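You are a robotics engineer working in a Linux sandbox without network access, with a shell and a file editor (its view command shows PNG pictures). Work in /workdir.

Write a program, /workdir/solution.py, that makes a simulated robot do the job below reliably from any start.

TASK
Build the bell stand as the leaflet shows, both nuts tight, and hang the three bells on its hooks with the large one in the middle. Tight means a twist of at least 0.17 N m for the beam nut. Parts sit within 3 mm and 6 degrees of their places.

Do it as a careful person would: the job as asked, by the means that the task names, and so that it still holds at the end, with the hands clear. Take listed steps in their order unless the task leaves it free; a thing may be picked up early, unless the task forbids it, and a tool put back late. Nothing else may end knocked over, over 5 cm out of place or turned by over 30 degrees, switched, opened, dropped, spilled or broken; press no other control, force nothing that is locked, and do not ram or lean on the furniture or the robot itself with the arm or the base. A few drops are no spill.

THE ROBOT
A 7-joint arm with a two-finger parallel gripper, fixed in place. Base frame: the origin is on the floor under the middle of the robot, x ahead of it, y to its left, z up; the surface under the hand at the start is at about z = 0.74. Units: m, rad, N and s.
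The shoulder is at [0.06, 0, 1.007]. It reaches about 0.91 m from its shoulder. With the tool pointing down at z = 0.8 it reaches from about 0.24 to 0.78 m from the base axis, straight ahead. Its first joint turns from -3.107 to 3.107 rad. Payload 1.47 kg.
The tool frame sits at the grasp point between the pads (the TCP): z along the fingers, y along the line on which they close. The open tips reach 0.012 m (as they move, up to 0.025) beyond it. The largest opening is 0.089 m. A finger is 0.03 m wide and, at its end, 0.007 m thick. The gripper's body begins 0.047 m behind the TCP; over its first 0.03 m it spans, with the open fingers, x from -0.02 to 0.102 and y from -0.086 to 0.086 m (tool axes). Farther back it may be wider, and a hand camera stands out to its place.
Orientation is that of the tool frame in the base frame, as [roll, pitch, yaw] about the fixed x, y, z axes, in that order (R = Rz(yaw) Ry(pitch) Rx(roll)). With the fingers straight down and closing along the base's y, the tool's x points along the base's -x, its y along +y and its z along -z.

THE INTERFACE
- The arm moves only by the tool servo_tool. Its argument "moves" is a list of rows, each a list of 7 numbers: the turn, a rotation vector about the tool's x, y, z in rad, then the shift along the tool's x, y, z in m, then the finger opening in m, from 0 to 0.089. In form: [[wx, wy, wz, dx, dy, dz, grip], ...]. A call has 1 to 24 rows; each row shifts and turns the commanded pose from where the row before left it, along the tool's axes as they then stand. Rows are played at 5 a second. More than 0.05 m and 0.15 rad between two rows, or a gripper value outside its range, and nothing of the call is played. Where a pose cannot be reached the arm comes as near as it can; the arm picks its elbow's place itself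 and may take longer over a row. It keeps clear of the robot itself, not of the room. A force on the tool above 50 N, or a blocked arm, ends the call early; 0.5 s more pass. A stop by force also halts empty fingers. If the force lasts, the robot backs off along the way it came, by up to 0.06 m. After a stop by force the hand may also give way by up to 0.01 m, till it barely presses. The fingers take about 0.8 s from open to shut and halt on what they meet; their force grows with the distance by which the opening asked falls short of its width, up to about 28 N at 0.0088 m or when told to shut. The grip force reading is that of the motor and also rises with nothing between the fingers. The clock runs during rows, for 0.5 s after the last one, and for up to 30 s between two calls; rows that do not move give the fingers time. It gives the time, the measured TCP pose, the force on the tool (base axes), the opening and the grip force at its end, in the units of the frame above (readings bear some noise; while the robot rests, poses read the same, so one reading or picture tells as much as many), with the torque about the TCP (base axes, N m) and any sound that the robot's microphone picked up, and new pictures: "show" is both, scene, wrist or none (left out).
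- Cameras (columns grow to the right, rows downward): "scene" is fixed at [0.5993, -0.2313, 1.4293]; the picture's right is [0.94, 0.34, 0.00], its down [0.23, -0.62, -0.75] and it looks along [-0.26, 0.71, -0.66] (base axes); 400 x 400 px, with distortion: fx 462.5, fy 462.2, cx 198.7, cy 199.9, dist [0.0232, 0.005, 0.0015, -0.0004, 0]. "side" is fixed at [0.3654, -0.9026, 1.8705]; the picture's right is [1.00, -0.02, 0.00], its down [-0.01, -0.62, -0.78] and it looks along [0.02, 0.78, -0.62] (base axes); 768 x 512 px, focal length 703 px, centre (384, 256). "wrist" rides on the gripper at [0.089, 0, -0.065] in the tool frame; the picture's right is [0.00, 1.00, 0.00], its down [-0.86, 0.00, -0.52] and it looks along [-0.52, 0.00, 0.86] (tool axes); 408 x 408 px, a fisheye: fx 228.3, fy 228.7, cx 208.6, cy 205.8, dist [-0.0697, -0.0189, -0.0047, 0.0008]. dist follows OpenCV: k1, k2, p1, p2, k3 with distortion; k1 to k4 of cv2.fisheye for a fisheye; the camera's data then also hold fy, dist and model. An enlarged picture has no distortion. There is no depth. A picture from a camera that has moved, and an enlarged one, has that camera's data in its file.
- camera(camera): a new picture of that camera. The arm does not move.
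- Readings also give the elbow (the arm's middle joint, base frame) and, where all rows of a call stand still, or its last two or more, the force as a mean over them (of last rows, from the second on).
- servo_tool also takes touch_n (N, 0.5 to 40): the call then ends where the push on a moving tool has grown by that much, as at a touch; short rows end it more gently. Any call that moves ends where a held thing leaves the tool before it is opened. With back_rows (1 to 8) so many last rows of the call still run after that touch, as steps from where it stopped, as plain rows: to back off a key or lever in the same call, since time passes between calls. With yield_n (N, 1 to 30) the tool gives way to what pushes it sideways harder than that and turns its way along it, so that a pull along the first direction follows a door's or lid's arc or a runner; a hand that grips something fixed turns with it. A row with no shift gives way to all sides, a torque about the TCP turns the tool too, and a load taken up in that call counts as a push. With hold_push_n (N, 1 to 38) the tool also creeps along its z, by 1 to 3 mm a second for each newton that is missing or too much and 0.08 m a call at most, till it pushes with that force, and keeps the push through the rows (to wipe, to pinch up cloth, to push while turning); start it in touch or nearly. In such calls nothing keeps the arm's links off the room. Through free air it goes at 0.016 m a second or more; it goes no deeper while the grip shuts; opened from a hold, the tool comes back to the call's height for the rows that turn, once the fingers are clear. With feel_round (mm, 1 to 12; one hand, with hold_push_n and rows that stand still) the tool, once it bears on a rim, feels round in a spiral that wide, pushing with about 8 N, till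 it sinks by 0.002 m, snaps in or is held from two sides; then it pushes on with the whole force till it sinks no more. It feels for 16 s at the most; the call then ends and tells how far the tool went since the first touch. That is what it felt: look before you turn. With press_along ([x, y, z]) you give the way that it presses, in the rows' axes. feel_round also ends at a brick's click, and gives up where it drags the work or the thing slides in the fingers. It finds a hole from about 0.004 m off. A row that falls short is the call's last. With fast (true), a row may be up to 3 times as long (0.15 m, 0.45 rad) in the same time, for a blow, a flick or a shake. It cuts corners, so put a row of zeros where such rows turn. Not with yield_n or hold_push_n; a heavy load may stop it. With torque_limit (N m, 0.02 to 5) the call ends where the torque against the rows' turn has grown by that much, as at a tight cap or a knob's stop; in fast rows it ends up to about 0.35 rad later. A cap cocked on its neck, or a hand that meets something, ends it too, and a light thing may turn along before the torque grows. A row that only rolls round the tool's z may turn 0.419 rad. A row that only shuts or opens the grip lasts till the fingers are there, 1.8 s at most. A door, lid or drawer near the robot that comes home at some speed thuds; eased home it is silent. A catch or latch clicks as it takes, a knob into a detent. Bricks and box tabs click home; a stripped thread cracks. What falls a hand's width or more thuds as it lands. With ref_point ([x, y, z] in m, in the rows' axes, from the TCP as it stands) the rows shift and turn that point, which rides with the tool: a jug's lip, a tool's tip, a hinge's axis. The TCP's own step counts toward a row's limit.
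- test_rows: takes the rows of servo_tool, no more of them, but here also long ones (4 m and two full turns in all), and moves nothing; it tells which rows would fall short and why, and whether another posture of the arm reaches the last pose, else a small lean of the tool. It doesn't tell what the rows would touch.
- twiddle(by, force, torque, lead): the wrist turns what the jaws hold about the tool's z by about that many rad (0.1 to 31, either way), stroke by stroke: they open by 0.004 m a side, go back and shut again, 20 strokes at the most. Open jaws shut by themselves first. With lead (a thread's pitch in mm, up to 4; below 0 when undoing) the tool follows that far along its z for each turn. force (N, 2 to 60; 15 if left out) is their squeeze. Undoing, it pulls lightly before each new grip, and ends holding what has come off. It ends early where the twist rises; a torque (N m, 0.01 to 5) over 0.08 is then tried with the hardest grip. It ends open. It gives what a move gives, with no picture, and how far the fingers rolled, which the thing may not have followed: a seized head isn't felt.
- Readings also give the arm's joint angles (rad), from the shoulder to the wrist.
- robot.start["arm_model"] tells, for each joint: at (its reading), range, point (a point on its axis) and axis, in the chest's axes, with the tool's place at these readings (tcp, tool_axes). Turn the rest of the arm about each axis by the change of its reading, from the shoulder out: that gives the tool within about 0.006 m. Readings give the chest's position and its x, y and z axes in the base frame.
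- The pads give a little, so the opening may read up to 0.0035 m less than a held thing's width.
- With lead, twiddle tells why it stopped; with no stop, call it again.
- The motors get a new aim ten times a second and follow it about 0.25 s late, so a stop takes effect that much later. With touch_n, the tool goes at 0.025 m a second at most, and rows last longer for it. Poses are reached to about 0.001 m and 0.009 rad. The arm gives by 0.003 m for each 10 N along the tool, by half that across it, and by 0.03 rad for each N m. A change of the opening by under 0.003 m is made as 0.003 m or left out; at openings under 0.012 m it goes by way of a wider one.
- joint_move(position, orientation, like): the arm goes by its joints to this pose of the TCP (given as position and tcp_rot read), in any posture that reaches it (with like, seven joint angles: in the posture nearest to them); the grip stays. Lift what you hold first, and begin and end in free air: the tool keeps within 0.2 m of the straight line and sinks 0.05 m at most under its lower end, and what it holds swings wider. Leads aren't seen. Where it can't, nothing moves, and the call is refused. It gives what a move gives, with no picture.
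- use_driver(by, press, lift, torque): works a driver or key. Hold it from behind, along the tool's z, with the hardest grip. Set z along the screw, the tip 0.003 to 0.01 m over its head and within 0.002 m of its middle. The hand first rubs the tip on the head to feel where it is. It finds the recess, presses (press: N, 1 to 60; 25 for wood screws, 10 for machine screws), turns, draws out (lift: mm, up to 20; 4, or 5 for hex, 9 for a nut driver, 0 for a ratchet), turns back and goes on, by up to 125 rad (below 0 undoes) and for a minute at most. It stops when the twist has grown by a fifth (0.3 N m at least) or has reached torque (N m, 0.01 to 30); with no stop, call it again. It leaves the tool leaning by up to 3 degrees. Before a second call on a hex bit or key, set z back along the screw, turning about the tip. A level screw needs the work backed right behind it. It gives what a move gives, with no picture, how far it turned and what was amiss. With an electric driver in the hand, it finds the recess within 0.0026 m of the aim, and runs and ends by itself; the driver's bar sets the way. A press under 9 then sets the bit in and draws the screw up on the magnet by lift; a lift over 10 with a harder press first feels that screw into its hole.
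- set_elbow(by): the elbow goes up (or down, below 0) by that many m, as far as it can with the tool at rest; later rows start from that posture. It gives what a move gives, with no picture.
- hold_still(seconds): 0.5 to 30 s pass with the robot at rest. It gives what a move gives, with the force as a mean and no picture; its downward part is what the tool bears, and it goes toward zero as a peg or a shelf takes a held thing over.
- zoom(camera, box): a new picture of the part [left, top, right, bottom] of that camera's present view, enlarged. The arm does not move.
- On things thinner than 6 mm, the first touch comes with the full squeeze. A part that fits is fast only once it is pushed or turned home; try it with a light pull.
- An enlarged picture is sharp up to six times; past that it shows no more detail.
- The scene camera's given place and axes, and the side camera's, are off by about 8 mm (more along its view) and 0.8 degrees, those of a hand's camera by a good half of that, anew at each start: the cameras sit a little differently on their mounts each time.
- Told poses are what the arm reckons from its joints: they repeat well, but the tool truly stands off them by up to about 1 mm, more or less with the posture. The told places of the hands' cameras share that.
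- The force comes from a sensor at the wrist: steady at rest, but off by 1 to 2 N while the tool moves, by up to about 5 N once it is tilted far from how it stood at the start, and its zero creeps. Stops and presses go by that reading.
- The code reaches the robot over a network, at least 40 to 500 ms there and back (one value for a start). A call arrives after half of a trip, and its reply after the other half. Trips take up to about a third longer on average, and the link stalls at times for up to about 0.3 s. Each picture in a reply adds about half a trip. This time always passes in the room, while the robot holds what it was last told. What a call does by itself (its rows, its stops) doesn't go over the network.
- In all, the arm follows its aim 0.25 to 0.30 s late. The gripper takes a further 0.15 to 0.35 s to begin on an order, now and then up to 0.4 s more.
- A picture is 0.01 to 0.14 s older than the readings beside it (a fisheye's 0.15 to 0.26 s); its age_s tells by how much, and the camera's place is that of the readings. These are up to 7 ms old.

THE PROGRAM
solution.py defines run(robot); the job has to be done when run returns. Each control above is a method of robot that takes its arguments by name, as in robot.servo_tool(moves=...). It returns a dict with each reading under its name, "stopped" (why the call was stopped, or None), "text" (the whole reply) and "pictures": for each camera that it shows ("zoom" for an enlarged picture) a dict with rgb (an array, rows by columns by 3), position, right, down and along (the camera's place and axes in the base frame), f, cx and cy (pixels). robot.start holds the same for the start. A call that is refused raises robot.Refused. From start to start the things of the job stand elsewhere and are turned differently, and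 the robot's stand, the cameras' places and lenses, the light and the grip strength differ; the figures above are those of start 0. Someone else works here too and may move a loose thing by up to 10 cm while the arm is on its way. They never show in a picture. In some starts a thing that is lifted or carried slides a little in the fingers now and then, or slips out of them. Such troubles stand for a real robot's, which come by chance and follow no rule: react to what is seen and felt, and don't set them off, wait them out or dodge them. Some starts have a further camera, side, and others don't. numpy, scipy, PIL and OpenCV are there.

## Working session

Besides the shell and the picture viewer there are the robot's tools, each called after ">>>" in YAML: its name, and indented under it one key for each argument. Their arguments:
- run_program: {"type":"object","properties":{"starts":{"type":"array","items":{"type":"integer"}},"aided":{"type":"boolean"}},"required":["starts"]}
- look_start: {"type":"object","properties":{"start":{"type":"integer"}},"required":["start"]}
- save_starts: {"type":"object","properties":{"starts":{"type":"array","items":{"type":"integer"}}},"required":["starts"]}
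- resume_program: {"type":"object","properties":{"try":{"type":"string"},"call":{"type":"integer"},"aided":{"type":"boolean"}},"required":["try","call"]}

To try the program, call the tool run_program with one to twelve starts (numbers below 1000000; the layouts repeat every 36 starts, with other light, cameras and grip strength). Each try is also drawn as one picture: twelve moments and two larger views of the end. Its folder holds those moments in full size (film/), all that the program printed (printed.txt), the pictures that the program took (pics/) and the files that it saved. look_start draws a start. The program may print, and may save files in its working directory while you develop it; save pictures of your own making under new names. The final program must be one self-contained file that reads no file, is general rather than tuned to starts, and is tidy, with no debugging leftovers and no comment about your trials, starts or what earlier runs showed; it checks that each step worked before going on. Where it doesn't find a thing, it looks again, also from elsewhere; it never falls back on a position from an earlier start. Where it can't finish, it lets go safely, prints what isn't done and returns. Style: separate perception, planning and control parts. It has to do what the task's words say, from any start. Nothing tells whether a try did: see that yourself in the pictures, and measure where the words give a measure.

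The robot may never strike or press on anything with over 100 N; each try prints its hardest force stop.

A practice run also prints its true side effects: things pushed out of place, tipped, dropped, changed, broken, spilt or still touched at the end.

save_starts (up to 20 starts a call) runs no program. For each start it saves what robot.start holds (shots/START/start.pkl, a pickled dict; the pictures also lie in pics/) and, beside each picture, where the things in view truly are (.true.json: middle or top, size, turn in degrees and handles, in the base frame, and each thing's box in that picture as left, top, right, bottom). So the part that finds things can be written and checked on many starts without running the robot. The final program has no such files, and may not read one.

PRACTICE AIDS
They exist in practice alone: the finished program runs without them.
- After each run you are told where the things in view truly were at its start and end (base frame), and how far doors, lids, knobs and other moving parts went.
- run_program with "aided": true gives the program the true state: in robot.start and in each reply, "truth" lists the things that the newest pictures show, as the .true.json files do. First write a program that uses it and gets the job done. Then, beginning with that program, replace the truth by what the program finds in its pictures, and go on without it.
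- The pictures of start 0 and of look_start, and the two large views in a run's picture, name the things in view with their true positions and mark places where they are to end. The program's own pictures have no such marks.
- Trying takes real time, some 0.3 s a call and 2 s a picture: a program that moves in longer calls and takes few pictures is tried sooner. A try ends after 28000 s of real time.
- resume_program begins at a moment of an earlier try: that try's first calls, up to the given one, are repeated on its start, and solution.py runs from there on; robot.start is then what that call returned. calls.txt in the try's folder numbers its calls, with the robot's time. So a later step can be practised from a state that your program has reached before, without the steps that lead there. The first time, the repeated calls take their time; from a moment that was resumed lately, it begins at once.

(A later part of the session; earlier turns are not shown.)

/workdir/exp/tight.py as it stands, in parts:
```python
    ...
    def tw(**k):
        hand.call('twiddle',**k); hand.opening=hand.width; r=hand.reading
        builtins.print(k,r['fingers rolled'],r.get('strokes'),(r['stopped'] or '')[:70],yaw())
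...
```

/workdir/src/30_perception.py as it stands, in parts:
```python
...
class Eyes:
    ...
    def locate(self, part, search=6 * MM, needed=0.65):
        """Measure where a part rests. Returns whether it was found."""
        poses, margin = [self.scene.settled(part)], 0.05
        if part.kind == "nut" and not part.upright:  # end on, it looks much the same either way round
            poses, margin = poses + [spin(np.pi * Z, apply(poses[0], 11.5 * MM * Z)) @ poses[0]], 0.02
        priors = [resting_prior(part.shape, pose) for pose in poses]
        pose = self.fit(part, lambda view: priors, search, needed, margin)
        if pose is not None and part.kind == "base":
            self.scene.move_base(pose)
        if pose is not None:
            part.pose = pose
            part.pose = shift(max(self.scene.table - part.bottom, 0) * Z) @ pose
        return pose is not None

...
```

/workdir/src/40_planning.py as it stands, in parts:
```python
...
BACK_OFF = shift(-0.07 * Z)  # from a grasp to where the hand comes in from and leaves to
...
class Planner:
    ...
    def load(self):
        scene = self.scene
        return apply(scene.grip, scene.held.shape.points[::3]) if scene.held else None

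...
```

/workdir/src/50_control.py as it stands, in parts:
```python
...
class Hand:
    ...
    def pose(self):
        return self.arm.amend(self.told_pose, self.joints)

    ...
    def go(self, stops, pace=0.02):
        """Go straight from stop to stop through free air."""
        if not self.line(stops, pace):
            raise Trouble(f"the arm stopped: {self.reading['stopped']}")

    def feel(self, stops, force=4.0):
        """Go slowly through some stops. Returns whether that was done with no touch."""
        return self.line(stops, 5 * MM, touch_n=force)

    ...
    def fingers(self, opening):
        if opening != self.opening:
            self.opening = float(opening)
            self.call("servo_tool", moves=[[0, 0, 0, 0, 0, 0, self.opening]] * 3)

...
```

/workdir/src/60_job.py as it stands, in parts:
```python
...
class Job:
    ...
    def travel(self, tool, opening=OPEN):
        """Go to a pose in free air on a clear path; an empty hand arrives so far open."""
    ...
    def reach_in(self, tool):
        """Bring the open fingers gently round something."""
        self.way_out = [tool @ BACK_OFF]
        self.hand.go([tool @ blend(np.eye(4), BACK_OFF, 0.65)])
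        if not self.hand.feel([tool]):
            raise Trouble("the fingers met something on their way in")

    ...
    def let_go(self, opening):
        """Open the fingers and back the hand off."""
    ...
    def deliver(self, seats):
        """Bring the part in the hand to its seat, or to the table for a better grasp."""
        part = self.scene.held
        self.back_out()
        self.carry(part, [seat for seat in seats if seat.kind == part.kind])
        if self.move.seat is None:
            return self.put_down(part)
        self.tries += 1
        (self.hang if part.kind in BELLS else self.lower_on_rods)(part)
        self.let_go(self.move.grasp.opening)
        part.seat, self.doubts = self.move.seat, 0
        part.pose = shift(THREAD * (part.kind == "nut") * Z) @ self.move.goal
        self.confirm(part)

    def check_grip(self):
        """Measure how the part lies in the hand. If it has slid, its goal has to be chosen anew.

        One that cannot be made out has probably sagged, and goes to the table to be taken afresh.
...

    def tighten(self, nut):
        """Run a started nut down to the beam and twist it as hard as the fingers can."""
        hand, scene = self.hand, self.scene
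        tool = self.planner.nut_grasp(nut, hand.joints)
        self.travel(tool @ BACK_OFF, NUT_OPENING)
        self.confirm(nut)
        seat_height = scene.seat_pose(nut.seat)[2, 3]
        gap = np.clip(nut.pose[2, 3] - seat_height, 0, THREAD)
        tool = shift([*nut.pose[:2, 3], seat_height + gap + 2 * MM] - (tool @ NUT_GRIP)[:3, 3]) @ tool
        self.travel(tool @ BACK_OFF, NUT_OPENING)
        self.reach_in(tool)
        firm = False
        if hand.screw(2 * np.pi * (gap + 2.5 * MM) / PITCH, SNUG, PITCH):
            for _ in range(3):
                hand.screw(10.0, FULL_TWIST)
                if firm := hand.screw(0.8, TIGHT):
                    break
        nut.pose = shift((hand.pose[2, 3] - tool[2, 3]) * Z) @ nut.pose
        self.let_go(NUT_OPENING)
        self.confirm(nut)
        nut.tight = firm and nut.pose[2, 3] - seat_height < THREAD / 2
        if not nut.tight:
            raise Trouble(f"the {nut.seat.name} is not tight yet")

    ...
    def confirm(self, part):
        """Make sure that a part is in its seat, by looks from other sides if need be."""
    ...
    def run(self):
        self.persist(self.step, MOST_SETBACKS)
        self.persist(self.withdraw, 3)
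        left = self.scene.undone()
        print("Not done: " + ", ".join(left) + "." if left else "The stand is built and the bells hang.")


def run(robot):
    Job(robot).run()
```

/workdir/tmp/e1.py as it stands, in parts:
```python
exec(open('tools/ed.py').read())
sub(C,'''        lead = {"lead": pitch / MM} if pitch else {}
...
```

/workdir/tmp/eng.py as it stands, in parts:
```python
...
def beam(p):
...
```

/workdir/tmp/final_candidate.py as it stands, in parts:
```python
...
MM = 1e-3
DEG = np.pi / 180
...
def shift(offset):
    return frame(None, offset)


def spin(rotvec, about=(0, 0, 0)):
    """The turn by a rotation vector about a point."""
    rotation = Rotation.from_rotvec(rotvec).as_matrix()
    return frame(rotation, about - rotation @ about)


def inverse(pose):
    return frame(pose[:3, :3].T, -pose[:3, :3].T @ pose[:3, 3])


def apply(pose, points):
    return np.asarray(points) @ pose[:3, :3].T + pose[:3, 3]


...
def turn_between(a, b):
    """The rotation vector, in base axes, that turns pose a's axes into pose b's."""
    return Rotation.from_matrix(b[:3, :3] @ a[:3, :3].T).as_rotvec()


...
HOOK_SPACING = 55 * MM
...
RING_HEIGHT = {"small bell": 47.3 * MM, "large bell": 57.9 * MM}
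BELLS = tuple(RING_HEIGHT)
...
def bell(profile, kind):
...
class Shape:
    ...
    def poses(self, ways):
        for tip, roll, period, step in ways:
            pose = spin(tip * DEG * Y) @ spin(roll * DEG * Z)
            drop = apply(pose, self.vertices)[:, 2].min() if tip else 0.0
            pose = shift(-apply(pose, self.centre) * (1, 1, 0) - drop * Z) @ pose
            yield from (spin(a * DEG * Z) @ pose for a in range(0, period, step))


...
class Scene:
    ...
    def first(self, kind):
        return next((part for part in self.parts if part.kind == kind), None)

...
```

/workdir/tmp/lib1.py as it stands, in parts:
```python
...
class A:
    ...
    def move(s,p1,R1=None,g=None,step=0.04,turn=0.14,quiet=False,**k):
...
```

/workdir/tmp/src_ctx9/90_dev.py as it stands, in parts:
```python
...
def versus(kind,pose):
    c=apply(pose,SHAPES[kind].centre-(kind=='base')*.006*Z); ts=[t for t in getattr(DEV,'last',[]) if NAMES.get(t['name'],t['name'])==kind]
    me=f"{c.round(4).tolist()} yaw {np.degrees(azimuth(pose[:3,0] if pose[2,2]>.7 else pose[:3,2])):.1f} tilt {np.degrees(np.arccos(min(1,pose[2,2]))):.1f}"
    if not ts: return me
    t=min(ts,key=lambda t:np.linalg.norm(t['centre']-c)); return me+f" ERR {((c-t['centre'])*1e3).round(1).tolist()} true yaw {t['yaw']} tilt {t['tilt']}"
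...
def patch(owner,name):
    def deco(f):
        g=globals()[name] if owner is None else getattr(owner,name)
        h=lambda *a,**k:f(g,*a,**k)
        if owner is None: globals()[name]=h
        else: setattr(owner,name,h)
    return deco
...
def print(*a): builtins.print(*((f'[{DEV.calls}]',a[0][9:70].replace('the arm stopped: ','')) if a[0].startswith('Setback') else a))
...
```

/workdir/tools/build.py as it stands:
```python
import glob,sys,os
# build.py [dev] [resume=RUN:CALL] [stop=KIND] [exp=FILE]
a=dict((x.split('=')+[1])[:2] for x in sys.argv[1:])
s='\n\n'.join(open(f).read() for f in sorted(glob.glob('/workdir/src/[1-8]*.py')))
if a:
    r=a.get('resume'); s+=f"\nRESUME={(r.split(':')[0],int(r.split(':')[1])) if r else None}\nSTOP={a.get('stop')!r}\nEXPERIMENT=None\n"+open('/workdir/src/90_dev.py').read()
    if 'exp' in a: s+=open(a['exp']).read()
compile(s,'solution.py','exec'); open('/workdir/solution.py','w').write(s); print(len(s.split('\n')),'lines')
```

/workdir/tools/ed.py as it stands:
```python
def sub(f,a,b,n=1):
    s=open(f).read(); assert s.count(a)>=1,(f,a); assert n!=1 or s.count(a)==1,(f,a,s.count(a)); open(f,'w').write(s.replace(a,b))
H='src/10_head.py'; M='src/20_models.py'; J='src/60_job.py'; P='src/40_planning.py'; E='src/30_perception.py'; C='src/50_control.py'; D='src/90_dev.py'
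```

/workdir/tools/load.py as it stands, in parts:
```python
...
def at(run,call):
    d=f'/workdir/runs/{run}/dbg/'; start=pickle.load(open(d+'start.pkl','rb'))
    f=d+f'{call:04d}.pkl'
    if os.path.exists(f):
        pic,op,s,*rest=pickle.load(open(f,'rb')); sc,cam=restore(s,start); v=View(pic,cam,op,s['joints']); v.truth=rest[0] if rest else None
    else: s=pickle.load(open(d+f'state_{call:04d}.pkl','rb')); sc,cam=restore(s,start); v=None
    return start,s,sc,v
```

View /workdir/tmp/m1.png

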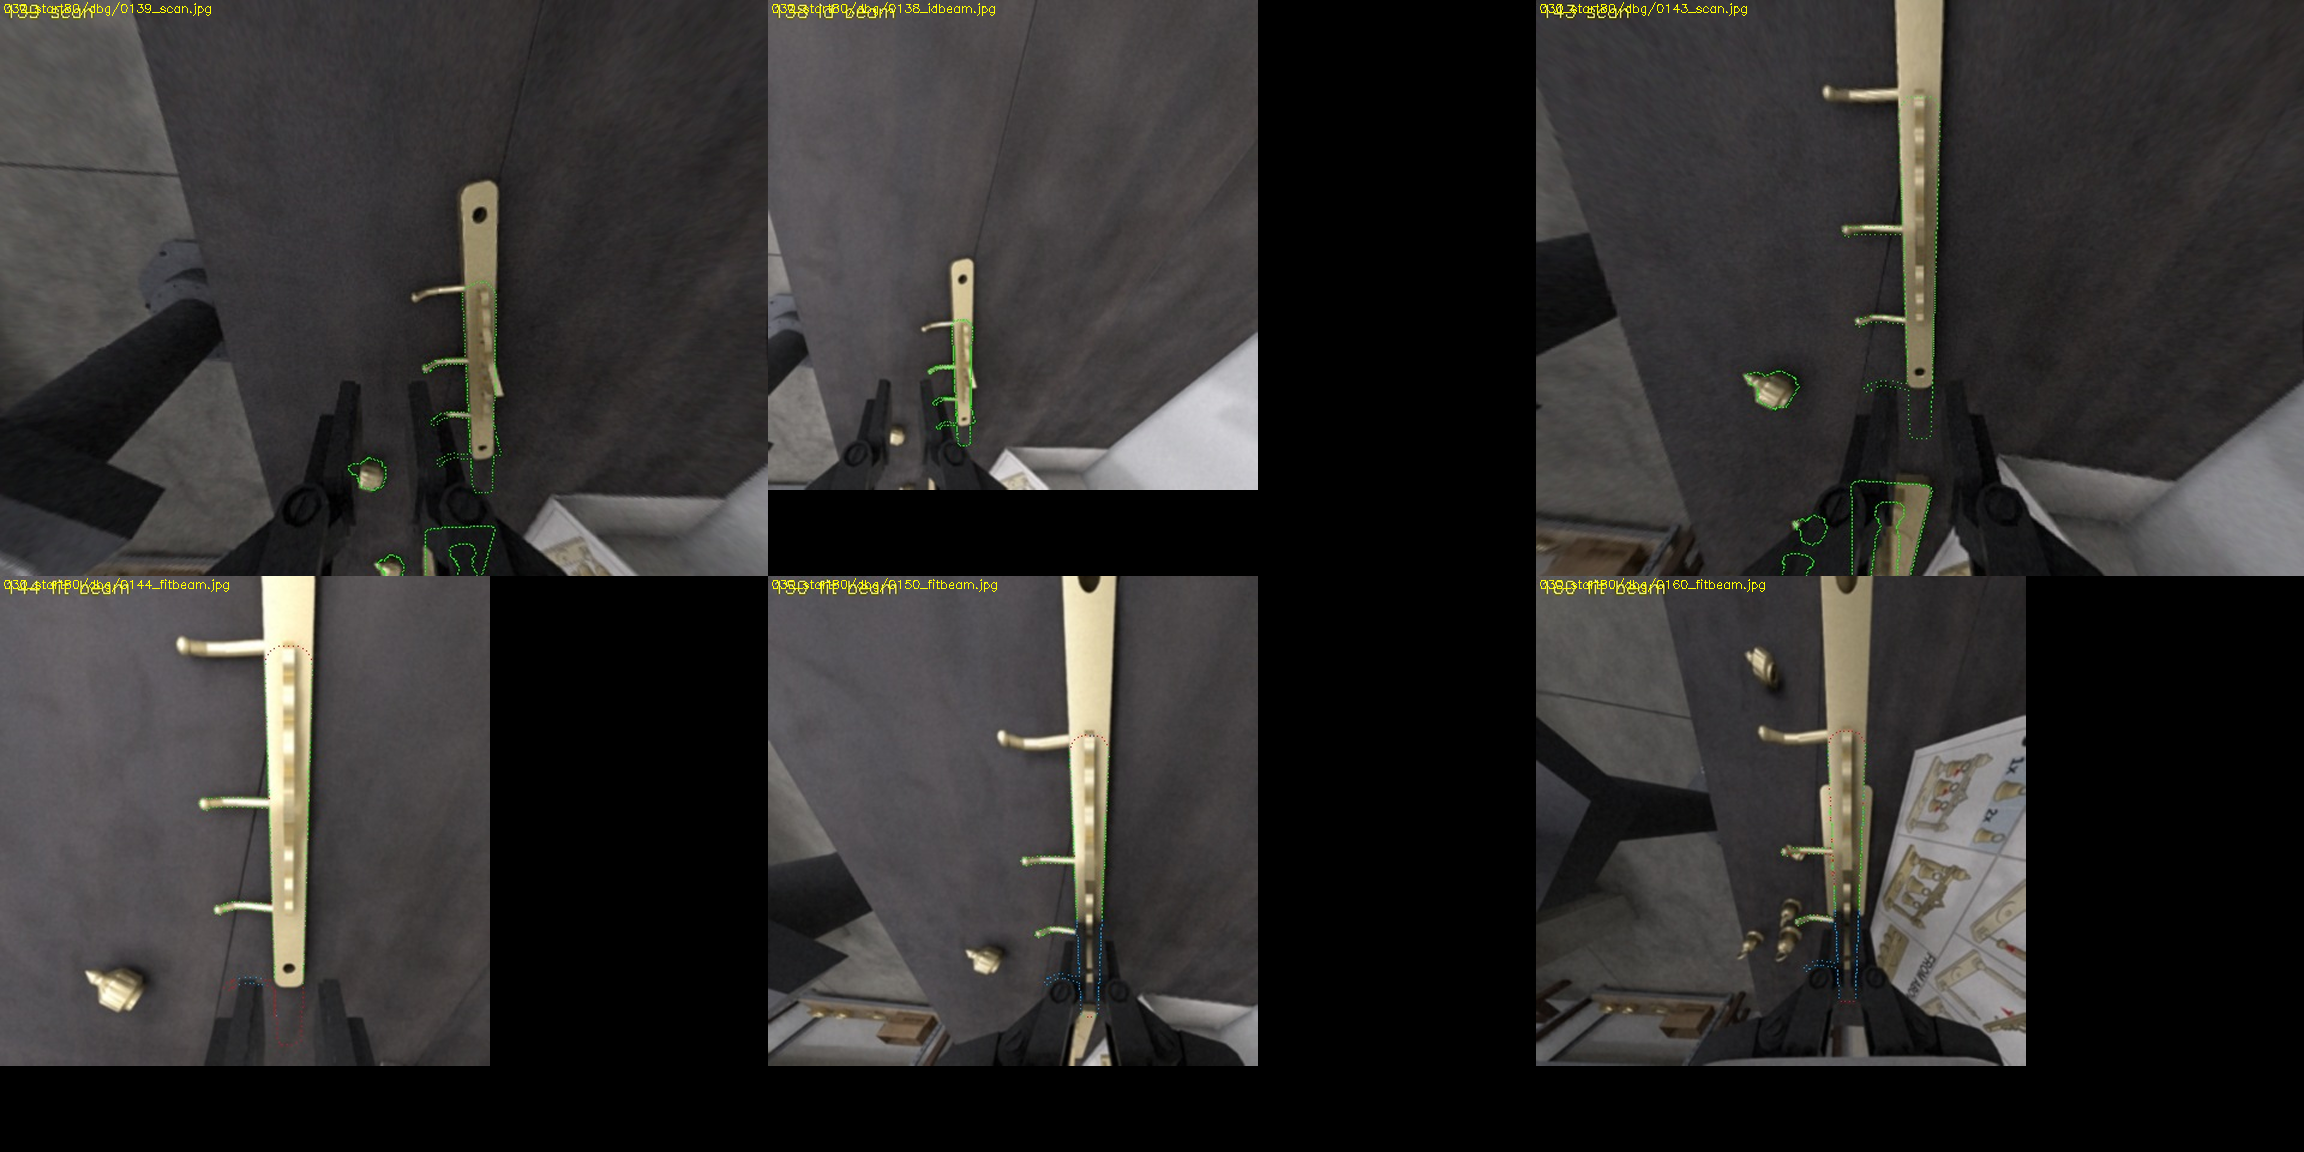

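```bash
cd /workdir; cat tools/load.py; cat > tmp/e2.py <<'EOF'
exec(open('tools/ed.py').read())
sub(E,'''            poses, margin = poses + [spin(np.pi * Z, apply(poses[0], 11.5 * MM * Z)) @ poses[0]], 0.02
''','''            poses, margin = poses + [spin(np.pi * Z, apply(poses[0], 11.5 * MM * Z)) @ poses[0]], 0.02
        if part.kind == "beam":  # most of its outline also matches one hook further along
            poses += [poses[0] @ shift(x * X) for x in (-HOOK_SPACING, HOOK_SPACING)]
''')
sub(J,'''        self.confirm(part)

    def check_grip''','''        self.confirm(part)
        if part.kind in BELLS:
            self.square_up(part)

    def check_grip''')
sub(J,'''    def tighten(self, nut):''','''    def square_up(self, bell):
        """Turn a bell that hangs askew till its ring lies along the beam."""
        hand, grasp = self.hand, self.move.grasp
        twist, tool = turn_between(bell.pose, self.move.goal)[2], bell.pose @ inverse(grasp.grip)
        if abs(twist) > 2.5 * DEG:
            self.travel(tool @ BACK_OFF, grasp.opening)
            self.reach_in(tool)
            hand.fingers(0.0)
            hand.feel([spin(twist * Z, apply(bell.pose, RING_HEIGHT[bell.kind] * Z)) @ tool])
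            bell.pose = self.move.goal
            self.let_go(grasp.opening)
            self.confirm(bell)

    def tighten(self, nut):''')
EOF
python3 tmp/e2.py; sed -n '/^def seated_priors/,/^def brass_share/p' src/30_perception.py; tools/ev.sh 030_start73 150 330;  tools/lg.sh 030_start73 215 275 230 | grep -v "^\[.*hold_still" | cut -c1-210
```

```text
import glob, pickle, sys, os, time, json
for f in sorted(glob.glob('/workdir/src/[1-8]*.py')): exec(compile(open(f).read(),f,'exec'))
np.set_printoptions(suppress=True,linewidth=200,precision=4)
def overlay(view,parts,colour=(0,255,0),im=None):
    if im is None: im=view.image[...,2::-1].clip(0,255).astype(np.uint8).copy()
    for p in parts:
        for u in outline(view,p.shape,p.pose)[1]: im[int(u[1]+.5),int(u[0]+.5)]=colour
    return im
def sheet(ims,cols,path='/workdir/tmp/a.png',size=None):
    if size: ims=[cv2.resize(i,(size,int(size*i.shape[0]/i.shape[1])),interpolation=cv2.INTER_AREA) for i in ims]
    h=max(i.shape[0] for i in ims); w=max(i.shape[1] for i in ims)
    ims=[np.pad(i,((0,h-i.shape[0]),(0,w-i.shape[1]),(0,0))) for i in ims]; ims+=[ims[0]*0]*(-len(ims)%cols)
    cv2.imwrite(path,np.vstack([np.hstack(ims[i:i+cols]) for i in range(0,len(ims),cols)]))
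def restore(s,start):
    sc=Scene(); cam=HandCamera(start,Arm(start))
    sc.parts=[Part(k,p) for k,p,_ in s['parts']]
    for p,x in zip(sc.parts,s['parts']): p.seat=Seat(*x[2]) if x[2] else None
    sc.held=None if s['held'] is None else sc.parts[s['held']]
    sc.grip,sc.table,sc.leaflet,sc.wall=s['grip'],s['table'],s['leaflet'],s['wall']
    if s['ground']: sc.ground=Solid.__new__(Solid); sc.ground.__dict__.update(s['ground'])
    cam.error,cam.tint=s['error'][:6],s['tint']; cam.arm.offsets=s.get('offsets',np.zeros(7))
    return sc,cam
def at(run,call):
    d=f'/workdir/runs/{run}/dbg/'; start=pickle.load(open(d+'start.pkl','rb'))
    f=d+f'{call:04d}.pkl'
    if os.path.exists(f):
        pic,op,s,*rest=pickle.load(open(f,'rb')); sc,cam=restore(s,start); v=View(pic,cam,op,s['joints']); v.truth=rest[0] if rest else None
    else: s=pickle.load(open(d+f'state_{call:04d}.pkl','rb')); sc,cam=restore(s,start); v=None
    return start,s,sc,v
def seated_priors(part, seat):
    """A part on a rod has little play, but a nut may be at any height; a bell swings on its hook."""
    if part.kind in BELLS:
        sigmas = np.array([0.5 * MM, 3 * MM, 0.7 * MM, 0.08, 0.08, 0.2])
        return [Prior(part.pose, sigmas, seat[:3, :3], apply(seat, (RING_HEIGHT[part.kind] + 9 * MM) * Z))]
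    rise, turn = 3 * MM if part.kind == "nut" else 1 * MM, 1e-4 if part.shape.turned else 0.01
    sigmas = np.array([1 * MM, 1 * MM, rise, 0.005, 0.005, turn])
    poses = [part.pose] + [shift(k * THREAD * Z) @ seat for k in (0, 1) if part.kind == "nut"]
    return [Prior(pose, sigmas, np.eye(3), apply(pose, part.shape.centre)) for pose in poses]


def fit_pose(sceneries, shape, prior, search):
    """Fit a shape's outline to the edges in some views, from up to search metres off.

    Returns the pose and the last edge matches.
    """
    change, pose = np.zeros(6), prior.pose
    scales = [s.view.focal / max(s.view.project(apply(pose, shape.centre))[1], 0.05) for s in sceneries]
    for stage in (1, 0.7, 0.5, 0.3, 0.2, 0.1, 0, 0):
        reaches = [np.clip(stage * search * scale, 3, 45) for scale in scales]
        matches = [match_edges(s, shape, pose, reach) for s, reach in zip(sceneries, reaches)]
        for _ in range(3):
            normal, pull = np.diag(prior.sigmas ** -2.0), change * prior.sigmas ** -2.0
            for match, reach in zip(matches, reaches):
                view, points = match.view, apply(pose, match.points)
                pixels, depth = view.project(points)
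                miss = ((pixels - match.pixels) * match.normals).sum(1)
                slope = np.column_stack([view.focal * match.normals,
                                         -((pixels - view.centre) * match.normals).sum(1)])
                slope = slope / depth[:, None] @ view.pose[:3, :3].T
                lever = points - prior.pivot - prior.axes @ change[:3]
                jacobian = np.hstack([slope @ prior.axes, np.cross(lever, slope) @ prior.axes])
                spread = reach / 3
                weights = 0.3 * match.weights / (spread ** 2 + miss ** 2)
                normal += jacobian.T @ (jacobian * weights[:, None])
                pull += jacobian.T @ (weights * miss)
            change = change - np.linalg.solve(normal, pull)
            pose = displaced(prior, change)
    return pose, matches


def fit_ring(sceneries, shape, prior):
    """Fit a bell that is nearly at its prior's pose, but may be turned any way about its axis."""
    fits = [fit_pose(sceneries, shape, prior._replace(pose=prior.pose @ spin(turn * DEG * Z)), 3 * MM)
            for turn in range(0, 180, 20)]
    return max(fits, key=lambda fit: support(fit[1])[0])


def support(matches):
    """The share of an outline that has an edge where it should, and how many points tell so."""
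    agree = total = 0.0
    for match in matches:
        trust = np.where(match.backed, 0.3, 1.0)
        agree += trust @ ((np.abs(match.offsets) < match.tolerance) & (match.weights > 0.08))
        total += trust.sum()
    return agree / max(total, 1.0), total


def brass_share(scenery, shape, pose):
153 EXAMINE base 0.02 4 0.88 [0.4458,0.1735,0.8122] yaw 87.0 tilt 0.0 ERR [-0.2,0.5,-0.8] true yaw 87.0 tilt 0 rel [-0. -2. 79.]
154 fit pillar held BAD [ 0. 159.]  moved [-0.3 0.1 -0.5] [-0. -0. -0.1] [0.4864,0.1984,1.0285] yaw 29.8 tilt 57.4 ERR [-33.6,-18.6,27.5] true yaw 64.
154 ONWARD [0.487 0.374 0.739] cost 3.8
162 ONWARD [0.479 0.374 0.739] cost 3.3
187 EXAMINE nut 0.13 4 0.75 [0.3308,0.1187,0.7519] yaw 155.4 tilt 89.2 ERR [-1.2,0.7,-0.1] true yaw 65.0 tilt 90 rel [-61. 112. 13.]
202 EXAMINE nut 0.02 4 0.98 [0.3307,0.1187,0.752] yaw 155.2 tilt 89.0 ERR [-1.3,0.7,-0.0] true yaw 65.0 tilt 90 rel [-61. 112. 13.]
202 PLAN pillar [0.479 0.374 0.792] 19 lean 0 -> first pillar lean 0 cost 1.4
249 raise the pillar did not go onto its rod
253 ONWARD first pillar cost 1.5
275 PLAN beam [0.618 0.505 0.761] 4 lean 15 -> beam lean 15 cost 5.3
310 PLAN nut [0.371 0.459 0.751] 25 lean -30 -> [0.421 0.434 0.739] lean 62 cost 4.5
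[215 382s] servo_tool 6 [0.4195,0.3299,0.8635] F [0.2,0.3,-2.1] T [-0.07,0.03,0.01] w 0.0185 28.3 q 
[216 383s] servo_tool 6 [0.3601,0.2846,0.8506] F [-0.2,0.3,-2.3] T [-0.07,-0.03,0.01] w 0.0185 28.3 q 
[217 385s] servo_tool 6 [0.382,0.2238,0.8634] F [0.3,0.4,-2.6] T [-0.08,0.04,0.01] w 0.0185 28.2 q 
[218 387s] servo_tool 6 [0.4187,0.1599,0.8723] F [0.1,0.1,-2.6] T [-0.04,0.01,0.01] w 0.0185 28.0 q 
[219 390s] servo_tool 11 [0.4379,0.0969,1.0078] F [-0.2,0.3,-2.5] T [-0.07,-0.01,0.0] w 0.0185 27.2 q 
[220 391s] servo_tool 2 [0.4409,0.0784,1.0072] F [-0.1,0.4,-2.8] T [-0.08,-0.01,0.01] w 0.0185 28.0 q 
[222 392s] scan gone [] missing [] 0.2s
[223 392s] fit base [ 1. 228.] moved [-0.1 -0.3 -0.1] [-0. -0. -0.1] [0.4456,0.1732,0.8121] yaw 86.9 tilt 0.0 ERR [-0.4,0.2,-0.9] true yaw 87.0 tilt 0
[224 392s] fit pillar held [ 0.94 158.2 ] moved [ 0.2 -0. -0.3] [ 0. -0.1 0.2] [0.4404,0.0787,0.9589] yaw 11.8 tilt 0.1 ERR [-0.6,-0.3,-1.1] true yaw 15.0 tilt 0
[225 394s] servo_tool 5 [0.4411,0.0771,0.9886] F [0.3,0.4,-2.2] T [-0.09,0.04,0.02] w 0.0185 28.0 q 
[227 396s] servo_tool 1 [0.4405,0.0781,0.9892] F [0.1,0.4,-2.4] T [-0.08,0.01,0.01] w 0.0185 27.5 q 
[229 398s] servo_tool 1 [0.4411,0.0787,0.9883] F [0.1,0.1,-2.2] T [-0.05,0.01,0.01] w 0.0185 28.0 q 
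[230 399s] short 125.5
[231 404s] servo_tool 24 {'touch_n': 5.0} [0.4415,0.0785,0.8724] F [-0.8,0.4,0.2] T [-0.06,0.01,0.01] w 0.0187 0.0 q 
[232 405s] servo_tool 3 {'touch_n': 5.0} [0.4412,0.0784,0.8722] F [0.0,0.3,-2.5] T [-0.06,0.0,0.02] w 0.0185 27.9 q stopped in row 2: TOUCH
[233 406s] short 9.6
[233 406s] short 9.6
[234 413s] servo_tool 3 {'hold_push_n': 8.0,'feel_round': 2.5,'press_along': [-0.007725397904681009,-0.0054214994661269215,0.9999554618061596]} [0.4406,0.0784,0.872] F [-1.79,0.38,5.16] T [-0.12,0.01,0.01] w 0.
[235 414s] short 9.1
[236 415s] servo_tool 4 {'touch_n': 5.0} [0.4407,0.078,0.8719] F [0.3,1.6,-2.2] T [-0.07,0.02,0.02] w 0.0185 27.7 q stopped in row 2: TOUCH
[237 416s] short 9.0
[237 416s] short 9.0
[238 423s] servo_tool 3 {'hold_push_n': 8.0,'feel_round': 2.5,'press_along': [-0.008716498185700626,-0.017426258818124766,0.9998101561314336]} [0.4405,0.0781,0.8719] F [-1.34,0.94,4.97] T [-0.02,0.08,0.01] w 0.
[239 424s] short 9.1
[240 425s] servo_tool 4 {'touch_n': 5.0} [0.4405,0.078,0.8717] F [0.8,0.7,-2.6] T [-0.06,0.02,0.01] w 0.0185 27.9 q stopped in row 2: TOUCH
[241 426s] short 9.2
[241 426s] short 9.2
[242 433s] servo_tool 3 {'hold_push_n': 8.0,'feel_round': 2.5,'press_along': [-0.01270695502178342,-0.03342383110611668,0.9993604860960914]} [0.4404,0.0787,0.8717] F [-1.02,1.01,5.29] T [-0.08,-0.01,0.01] w 0.0
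[243 434s] short 8.9
[244 435s] servo_tool 4 {'touch_n': 5.0} [0.4407,0.0789,0.8716] F [0.0,0.2,-2.4] T [-0.05,0.0,0.02] w 0.0185 28.1 q stopped in row 2: TOUCH
[245 436s] short 9.0
[245 436s] short 9.0
[246 441s] servo_tool 3 {'hold_push_n': 8.0,'feel_round': 2.5,'press_along': [-0.010699929759163482,-0.036414751812132815,0.9992794793293374]} [0.4402,0.0779,0.8714] F [-1.42,-0.87,5.37] T [-0.09,-0.02,0.01] w 
[247 442s] short 9.0
[248 444s] servo_tool 4 {'touch_n': 5.0} [0.4407,0.0782,0.8714] F [-0.2,0.0,-2.7] T [-0.03,-0.02,0.01] w 0.0185 28.0 q stopped in row 3: TOUCH
[249 444s] short 8.4
[249 444s] raise the pillar did not go onto its rod
[250 450s] servo_tool 24 {'touch_n': 12.0} [0.441,0.0775,0.987] F [0.1,0.3,-2.4] T [-0.08,0.04,0.02] w 0.0185 28.1 q 
[251 451s] servo_tool 4 {'touch_n': 12.0} [0.4408,0.0774,1.0062] F [0.1,0.3,-2.5] T [-0.07,0.01,0.01] w 0.0185 27.8 q 
[251 451s] STEP held ['first pillar']
[253 452s] fit pillar held [ 0.96 160.5 ] [0.64,0.96] moved [ 0.3 -0.4 8.3] [0.2 0.3 0.1] [0.4399,0.0775,0.9495] yaw 11.8 tilt 0.0 ERR [-0.1,0.5,-0.5] true yaw 12.0 tilt 0
[253 452s] ONWARD first pillar cost 1.5 0.0s
[253 452s] LOW [17,17,17,17,17,17,17,17,17,17,17,17,17,17,17,17,17,17,17,17,17,17,17,17,17,17,17] 0.3s
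[254 455s] servo_tool 6 [0.4407,0.0772,1.014] F [0.2,0.3,-2.6] T [-0.07,0.03,0.02] w 0.0185 27.4 q 
[255 456s] servo_tool 6 [0.4409,0.0772,1.0147] F [0.1,0.3,-2.0] T [-0.07,0.01,0.01] w 0.0185 28.0 q 
[256 458s] servo_tool 6 [0.4407,0.0769,1.0144] F [0.3,0.3,-2.2] T [-0.08,0.05,0.01] w 0.0185 27.9 q 
[257 460s] servo_tool 6 [0.4404,0.0771,1.014] F [0.2,0.3,-2.3] T [-0.07,0.05,0.01] w 0.0185 27.7 q 
[258 461s] servo_tool 3 [0.4404,0.0769,1.0144] F [0.3,0.3,-2.6] T [-0.08,0.04,0.02] w 0.0185 28.3 q 
[260 462s] scan gone [] missing [] 0.1s
[261 462s] fit base [ 0.9 228.1] moved [0.4 0.2 0.1] [ 0. -0. -0.1] [0.446,0.1734,0.8122] yaw 86.8 tilt 0.1 ERR [0.0,0.4,-0.8] true yaw 87.0 tilt 0
[262 462s] fit pillar held [ 0.97 164.2 ] moved [-0.1 -0.1 0.4] [0.1 0.2 0.2] [0.4399,0.0776,0.9577] yaw -123.5 tilt 0.0 ERR [-0.1,0.6,-1.3] true yaw -123.0 tilt 0
[263 464s] servo_tool 5 [0.4408,0.0769,0.9958] F [0.2,0.1,-2.0] T [-0.04,0.04,0.02] w 0.0185 28.2 q 
[265 466s] servo_tool 1 [0.4419,0.0778,0.9978] F [0.3,0.0,-2.4] T [-0.03,0.04,0.01] w 0.0185 28.4 q 
[267 468s] servo_tool 1 [0.441,0.078,0.9978] F [0.0,0.3,-2.4] T [-0.08,0.01,0.01] w 0.0185 27.3 q 
[268 469s] short 126.0
[269 475s] servo_tool 24 {'touch_n': 5.0} [0.4405,0.0783,0.8807] F [2.6,-0.8,-1.9] T [-0.07,0.04,0.02] w 0.0185 28.2 q 
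[270 476s] servo_tool 3 {'touch_n': 5.0} [0.4405,0.0778,0.8715] F [1.3,0.2,-2.2] T [-0.05,0.01,0.02] w 0.0185 27.9 q stopped in row 3: TOUCH
[271 477s] short -0.1
[272 478s] servo_tool 3 [0.4391,0.0783,0.8717] F [0.86,0.15,-0.67] T [-0.09,0.06,0.01] w 0.0328 0.1 q 
[273 482s] servo_tool 14 {'touch_n': 12.0} [0.4403,0.078,0.9417] F [-0.1,0.8,-0.1] T [-0.13,0.0,0.01] w 0.0328 0.1 q 
[275 483s] fit pillar [ 0.98 109.3 ] moved [-0.1 -0.1 -0. ] [-0.1 -0.1 -0. ] [0.4406,0.0785,0.8153] yaw -123.2 tilt 0.2 ERR [-0.4,0.5,-0.7] true yaw -124.0 tilt 0
[275 483s] STEP ['beam']
[275 483s] PLAN beam [0.618 0.505 0.761] 4 lean 15 -> beam lean 15 cost 5.3 0.1s
```

```bash
cd /workdir; export OPENBLAS_NUM_THREADS=1; cat > tmp/t_beam.py <<'EOF'
exec(open('tools/load.py').read())
import re
class FakeEyes(Eyes):
    def __init__(s,scene,view): s.scene,s.v=scene,view
    def view(s,*a): return s.v
n=0
for r in sorted(glob.glob('runs/02[5679]_*')+glob.glob('runs/030_*')):
    for l in open(r+'/log.txt'):
        m=re.match(r'\[(\d+) \d+s\] fit beam  (BAD)? ',l)
        if not m: continue
        c=int(m.group(1))
        try: start,s,sc,v=at(r[5:],c)
        except Exception as e: continue
        b=sc.first('beam')
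        if v is None or b is None or b.seat or b is sc.held: continue
        was=b.pose; ok=FakeEyes(sc,v).locate(b,needed=0.8); n+=1
        t=[t for t in v.truth if t['name']=='hook beam']
        err=t and np.linalg.norm(b.centre-t[0]['centre'])*1e3
        if not ok or (t and err>3) or np.linalg.norm(was[:3,3]-b.pose[:3,3])>.02: print(r,c,ok,err,np.linalg.norm(was[:3,3]-b.pose[:3,3]).round(3))
print(n)
EOF
python3 tmp/t_beam.py; cat > exp/square.py <<'EOF'
def EXPERIMENT(job):
    hand=job.hand; tw=[8,-8,12]
    @patch(Job,'hang')
    def _(g,self,part):
        g(self,part); a=tw.pop(0) if tw else 0
        hand.go([spin(a*DEG*Z,apply(self.move.goal,RING_HEIGHT[part.kind]*Z))@hand.aim])
    @patch(Job,'square_up')
    def _(g,self,bell):
        builtins.print('before',versus(bell.kind,bell.pose)); g(self,bell); builtins.print('after',versus(bell.kind,bell.pose))
    job.run()
EOF
ls runs/030_start82/dbg | grep state | tr '\n' ' '; python3 tools/build.py dev resume=030_start82:332 exp=exp/square.py
```

```text
runs/026_start37 122 True 4.860782084182081 0.008
runs/030_start80 144 True 0.7138302371110153 0.056
runs/030_start80 195 True 0.7400888978694624 0.056
runs/030_start80 201 True 1.0402721155918824 0.056
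68
state_0000.pkl state_0069.pkl state_0077.pkl state_0101.pkl state_0108.pkl state_0130.pkl state_0139.pkl state_0162.pkl state_0171.pkl state_0188.pkl state_0196.pkl state_0224.pkl state_0239.pkl state_0246.pkl state_0261.pkl state_0268.pkl state_0285.pkl state_0294.pkl state_0318.pkl state_0332.pkl state_0340.pkl state_0363.pkl state_0371.pkl state_0394.pkl state_0402.pkl state_0412.pkl state_0446.pkl state_0451.pkl state_0487.pkl state_0495.pkl state_0520.pkl state_0548.pkl state_0556.pkl state_0573.pkl state_0581.pkl state_0602.pkl state_0612.pkl 2764 lines
```

>>> resume_program:
  try: "030_start82"
  call: 332
  aided: true

```text
start 82: the program ran to its end; ended at 1173 s after 180 calls; force stops 0; side effects: none; picture: runs/032_start82/film.png
truly, at the start (base frame, m): bell stand base middle [0.399, 0.16, 0.813], turned -6.0 degrees; hook beam middle [0.633, 0.383, 0.762], turned 116.0 degrees; brass pillar middle [0.489, 0.332, 0.792], turned -170.0 degrees; brass pillar middle [0.404, 0.359, 0.792], turned -40.0 degrees; small bell middle [0.421, 0.011, 0.77], turned -132.0 degrees; large bell middle [0.349, -0.29, 0.775], turned -162.0 degrees; small bell middle [0.5, 0.003, 0.77], turned 35.0 degrees; beam nut middle [0.289, -0.097, 0.752], turned -158.0 degrees; beam nut middle [0.497, 0.392, 0.752], turned 91.0 degrees
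truly, at the end (base frame, m): bell stand base middle [0.398, 0.159, 0.813], turned -7.0 degrees; hook beam middle [0.4, 0.175, 0.89], turned 173.0 degrees; brass pillar middle [0.492, 0.149, 0.816], turned 118.0 degrees; brass pillar middle [0.304, 0.169, 0.816], turned 88.0 degrees; small bell middle [0.456, 0.179, 0.847], turned 173.0 degrees; large bell middle [0.401, 0.186, 0.842], turned -6.0 degrees; small bell middle [0.347, 0.193, 0.847], turned 173.0 degrees; beam nut middle [0.304, 0.17, 0.894], turned 39.0 degrees; beam nut middle [0.492, 0.148, 0.894], turned -154.0 degrees
truly, parts that move: light switch rocker turns from -7 (shut) to 7 (open) degrees: 7 at the start, 7 to 7 on the way, 7 at the end
before [0.3465, 0.1937, 0.8471] yaw 1.4 tilt 1.1 ERR [-0.5, 1.7, 0.1] true yaw -179.0 tilt 1
after [0.3473, 0.1938, 0.847] yaw -6.7 tilt 1.0 ERR [0.3, 0.8, -0.0] true yaw 173.0 tilt 1
before [0.4014, 0.187, 0.8416] yaw 166.7 tilt 1.7 ERR [-0.6, 1.0, -0.4] true yaw -13.0 tilt 2
after [0.4013, 0.1873, 0.8421] yaw 173.6 tilt 2.3 ERR [0.3, 1.3, 0.1] true yaw -6.0 tilt 2
[430] stopped in row 6: the held thing left the to
[461] ex small bell 0.95 [-34, 76, 30] 0
before [0.4557, 0.1807, 0.8469] yaw 4.9 tilt 1.2 ERR [-0.3, 1.7, -0.1] true yaw -175.0 tilt 1
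after [0.4565, 0.1804, 0.8473] yaw -7.0 tilt 1.2 ERR [0.5, 1.4, 0.3] true yaw 173.0 tilt 1
The stand is built and the bells hang.
```

```bash
cd /workdir; rm -rf tmp/src_ctx10; cp -r src tmp/src_ctx10; python3 tools/build.py dev
```

```text
2754 lines
```

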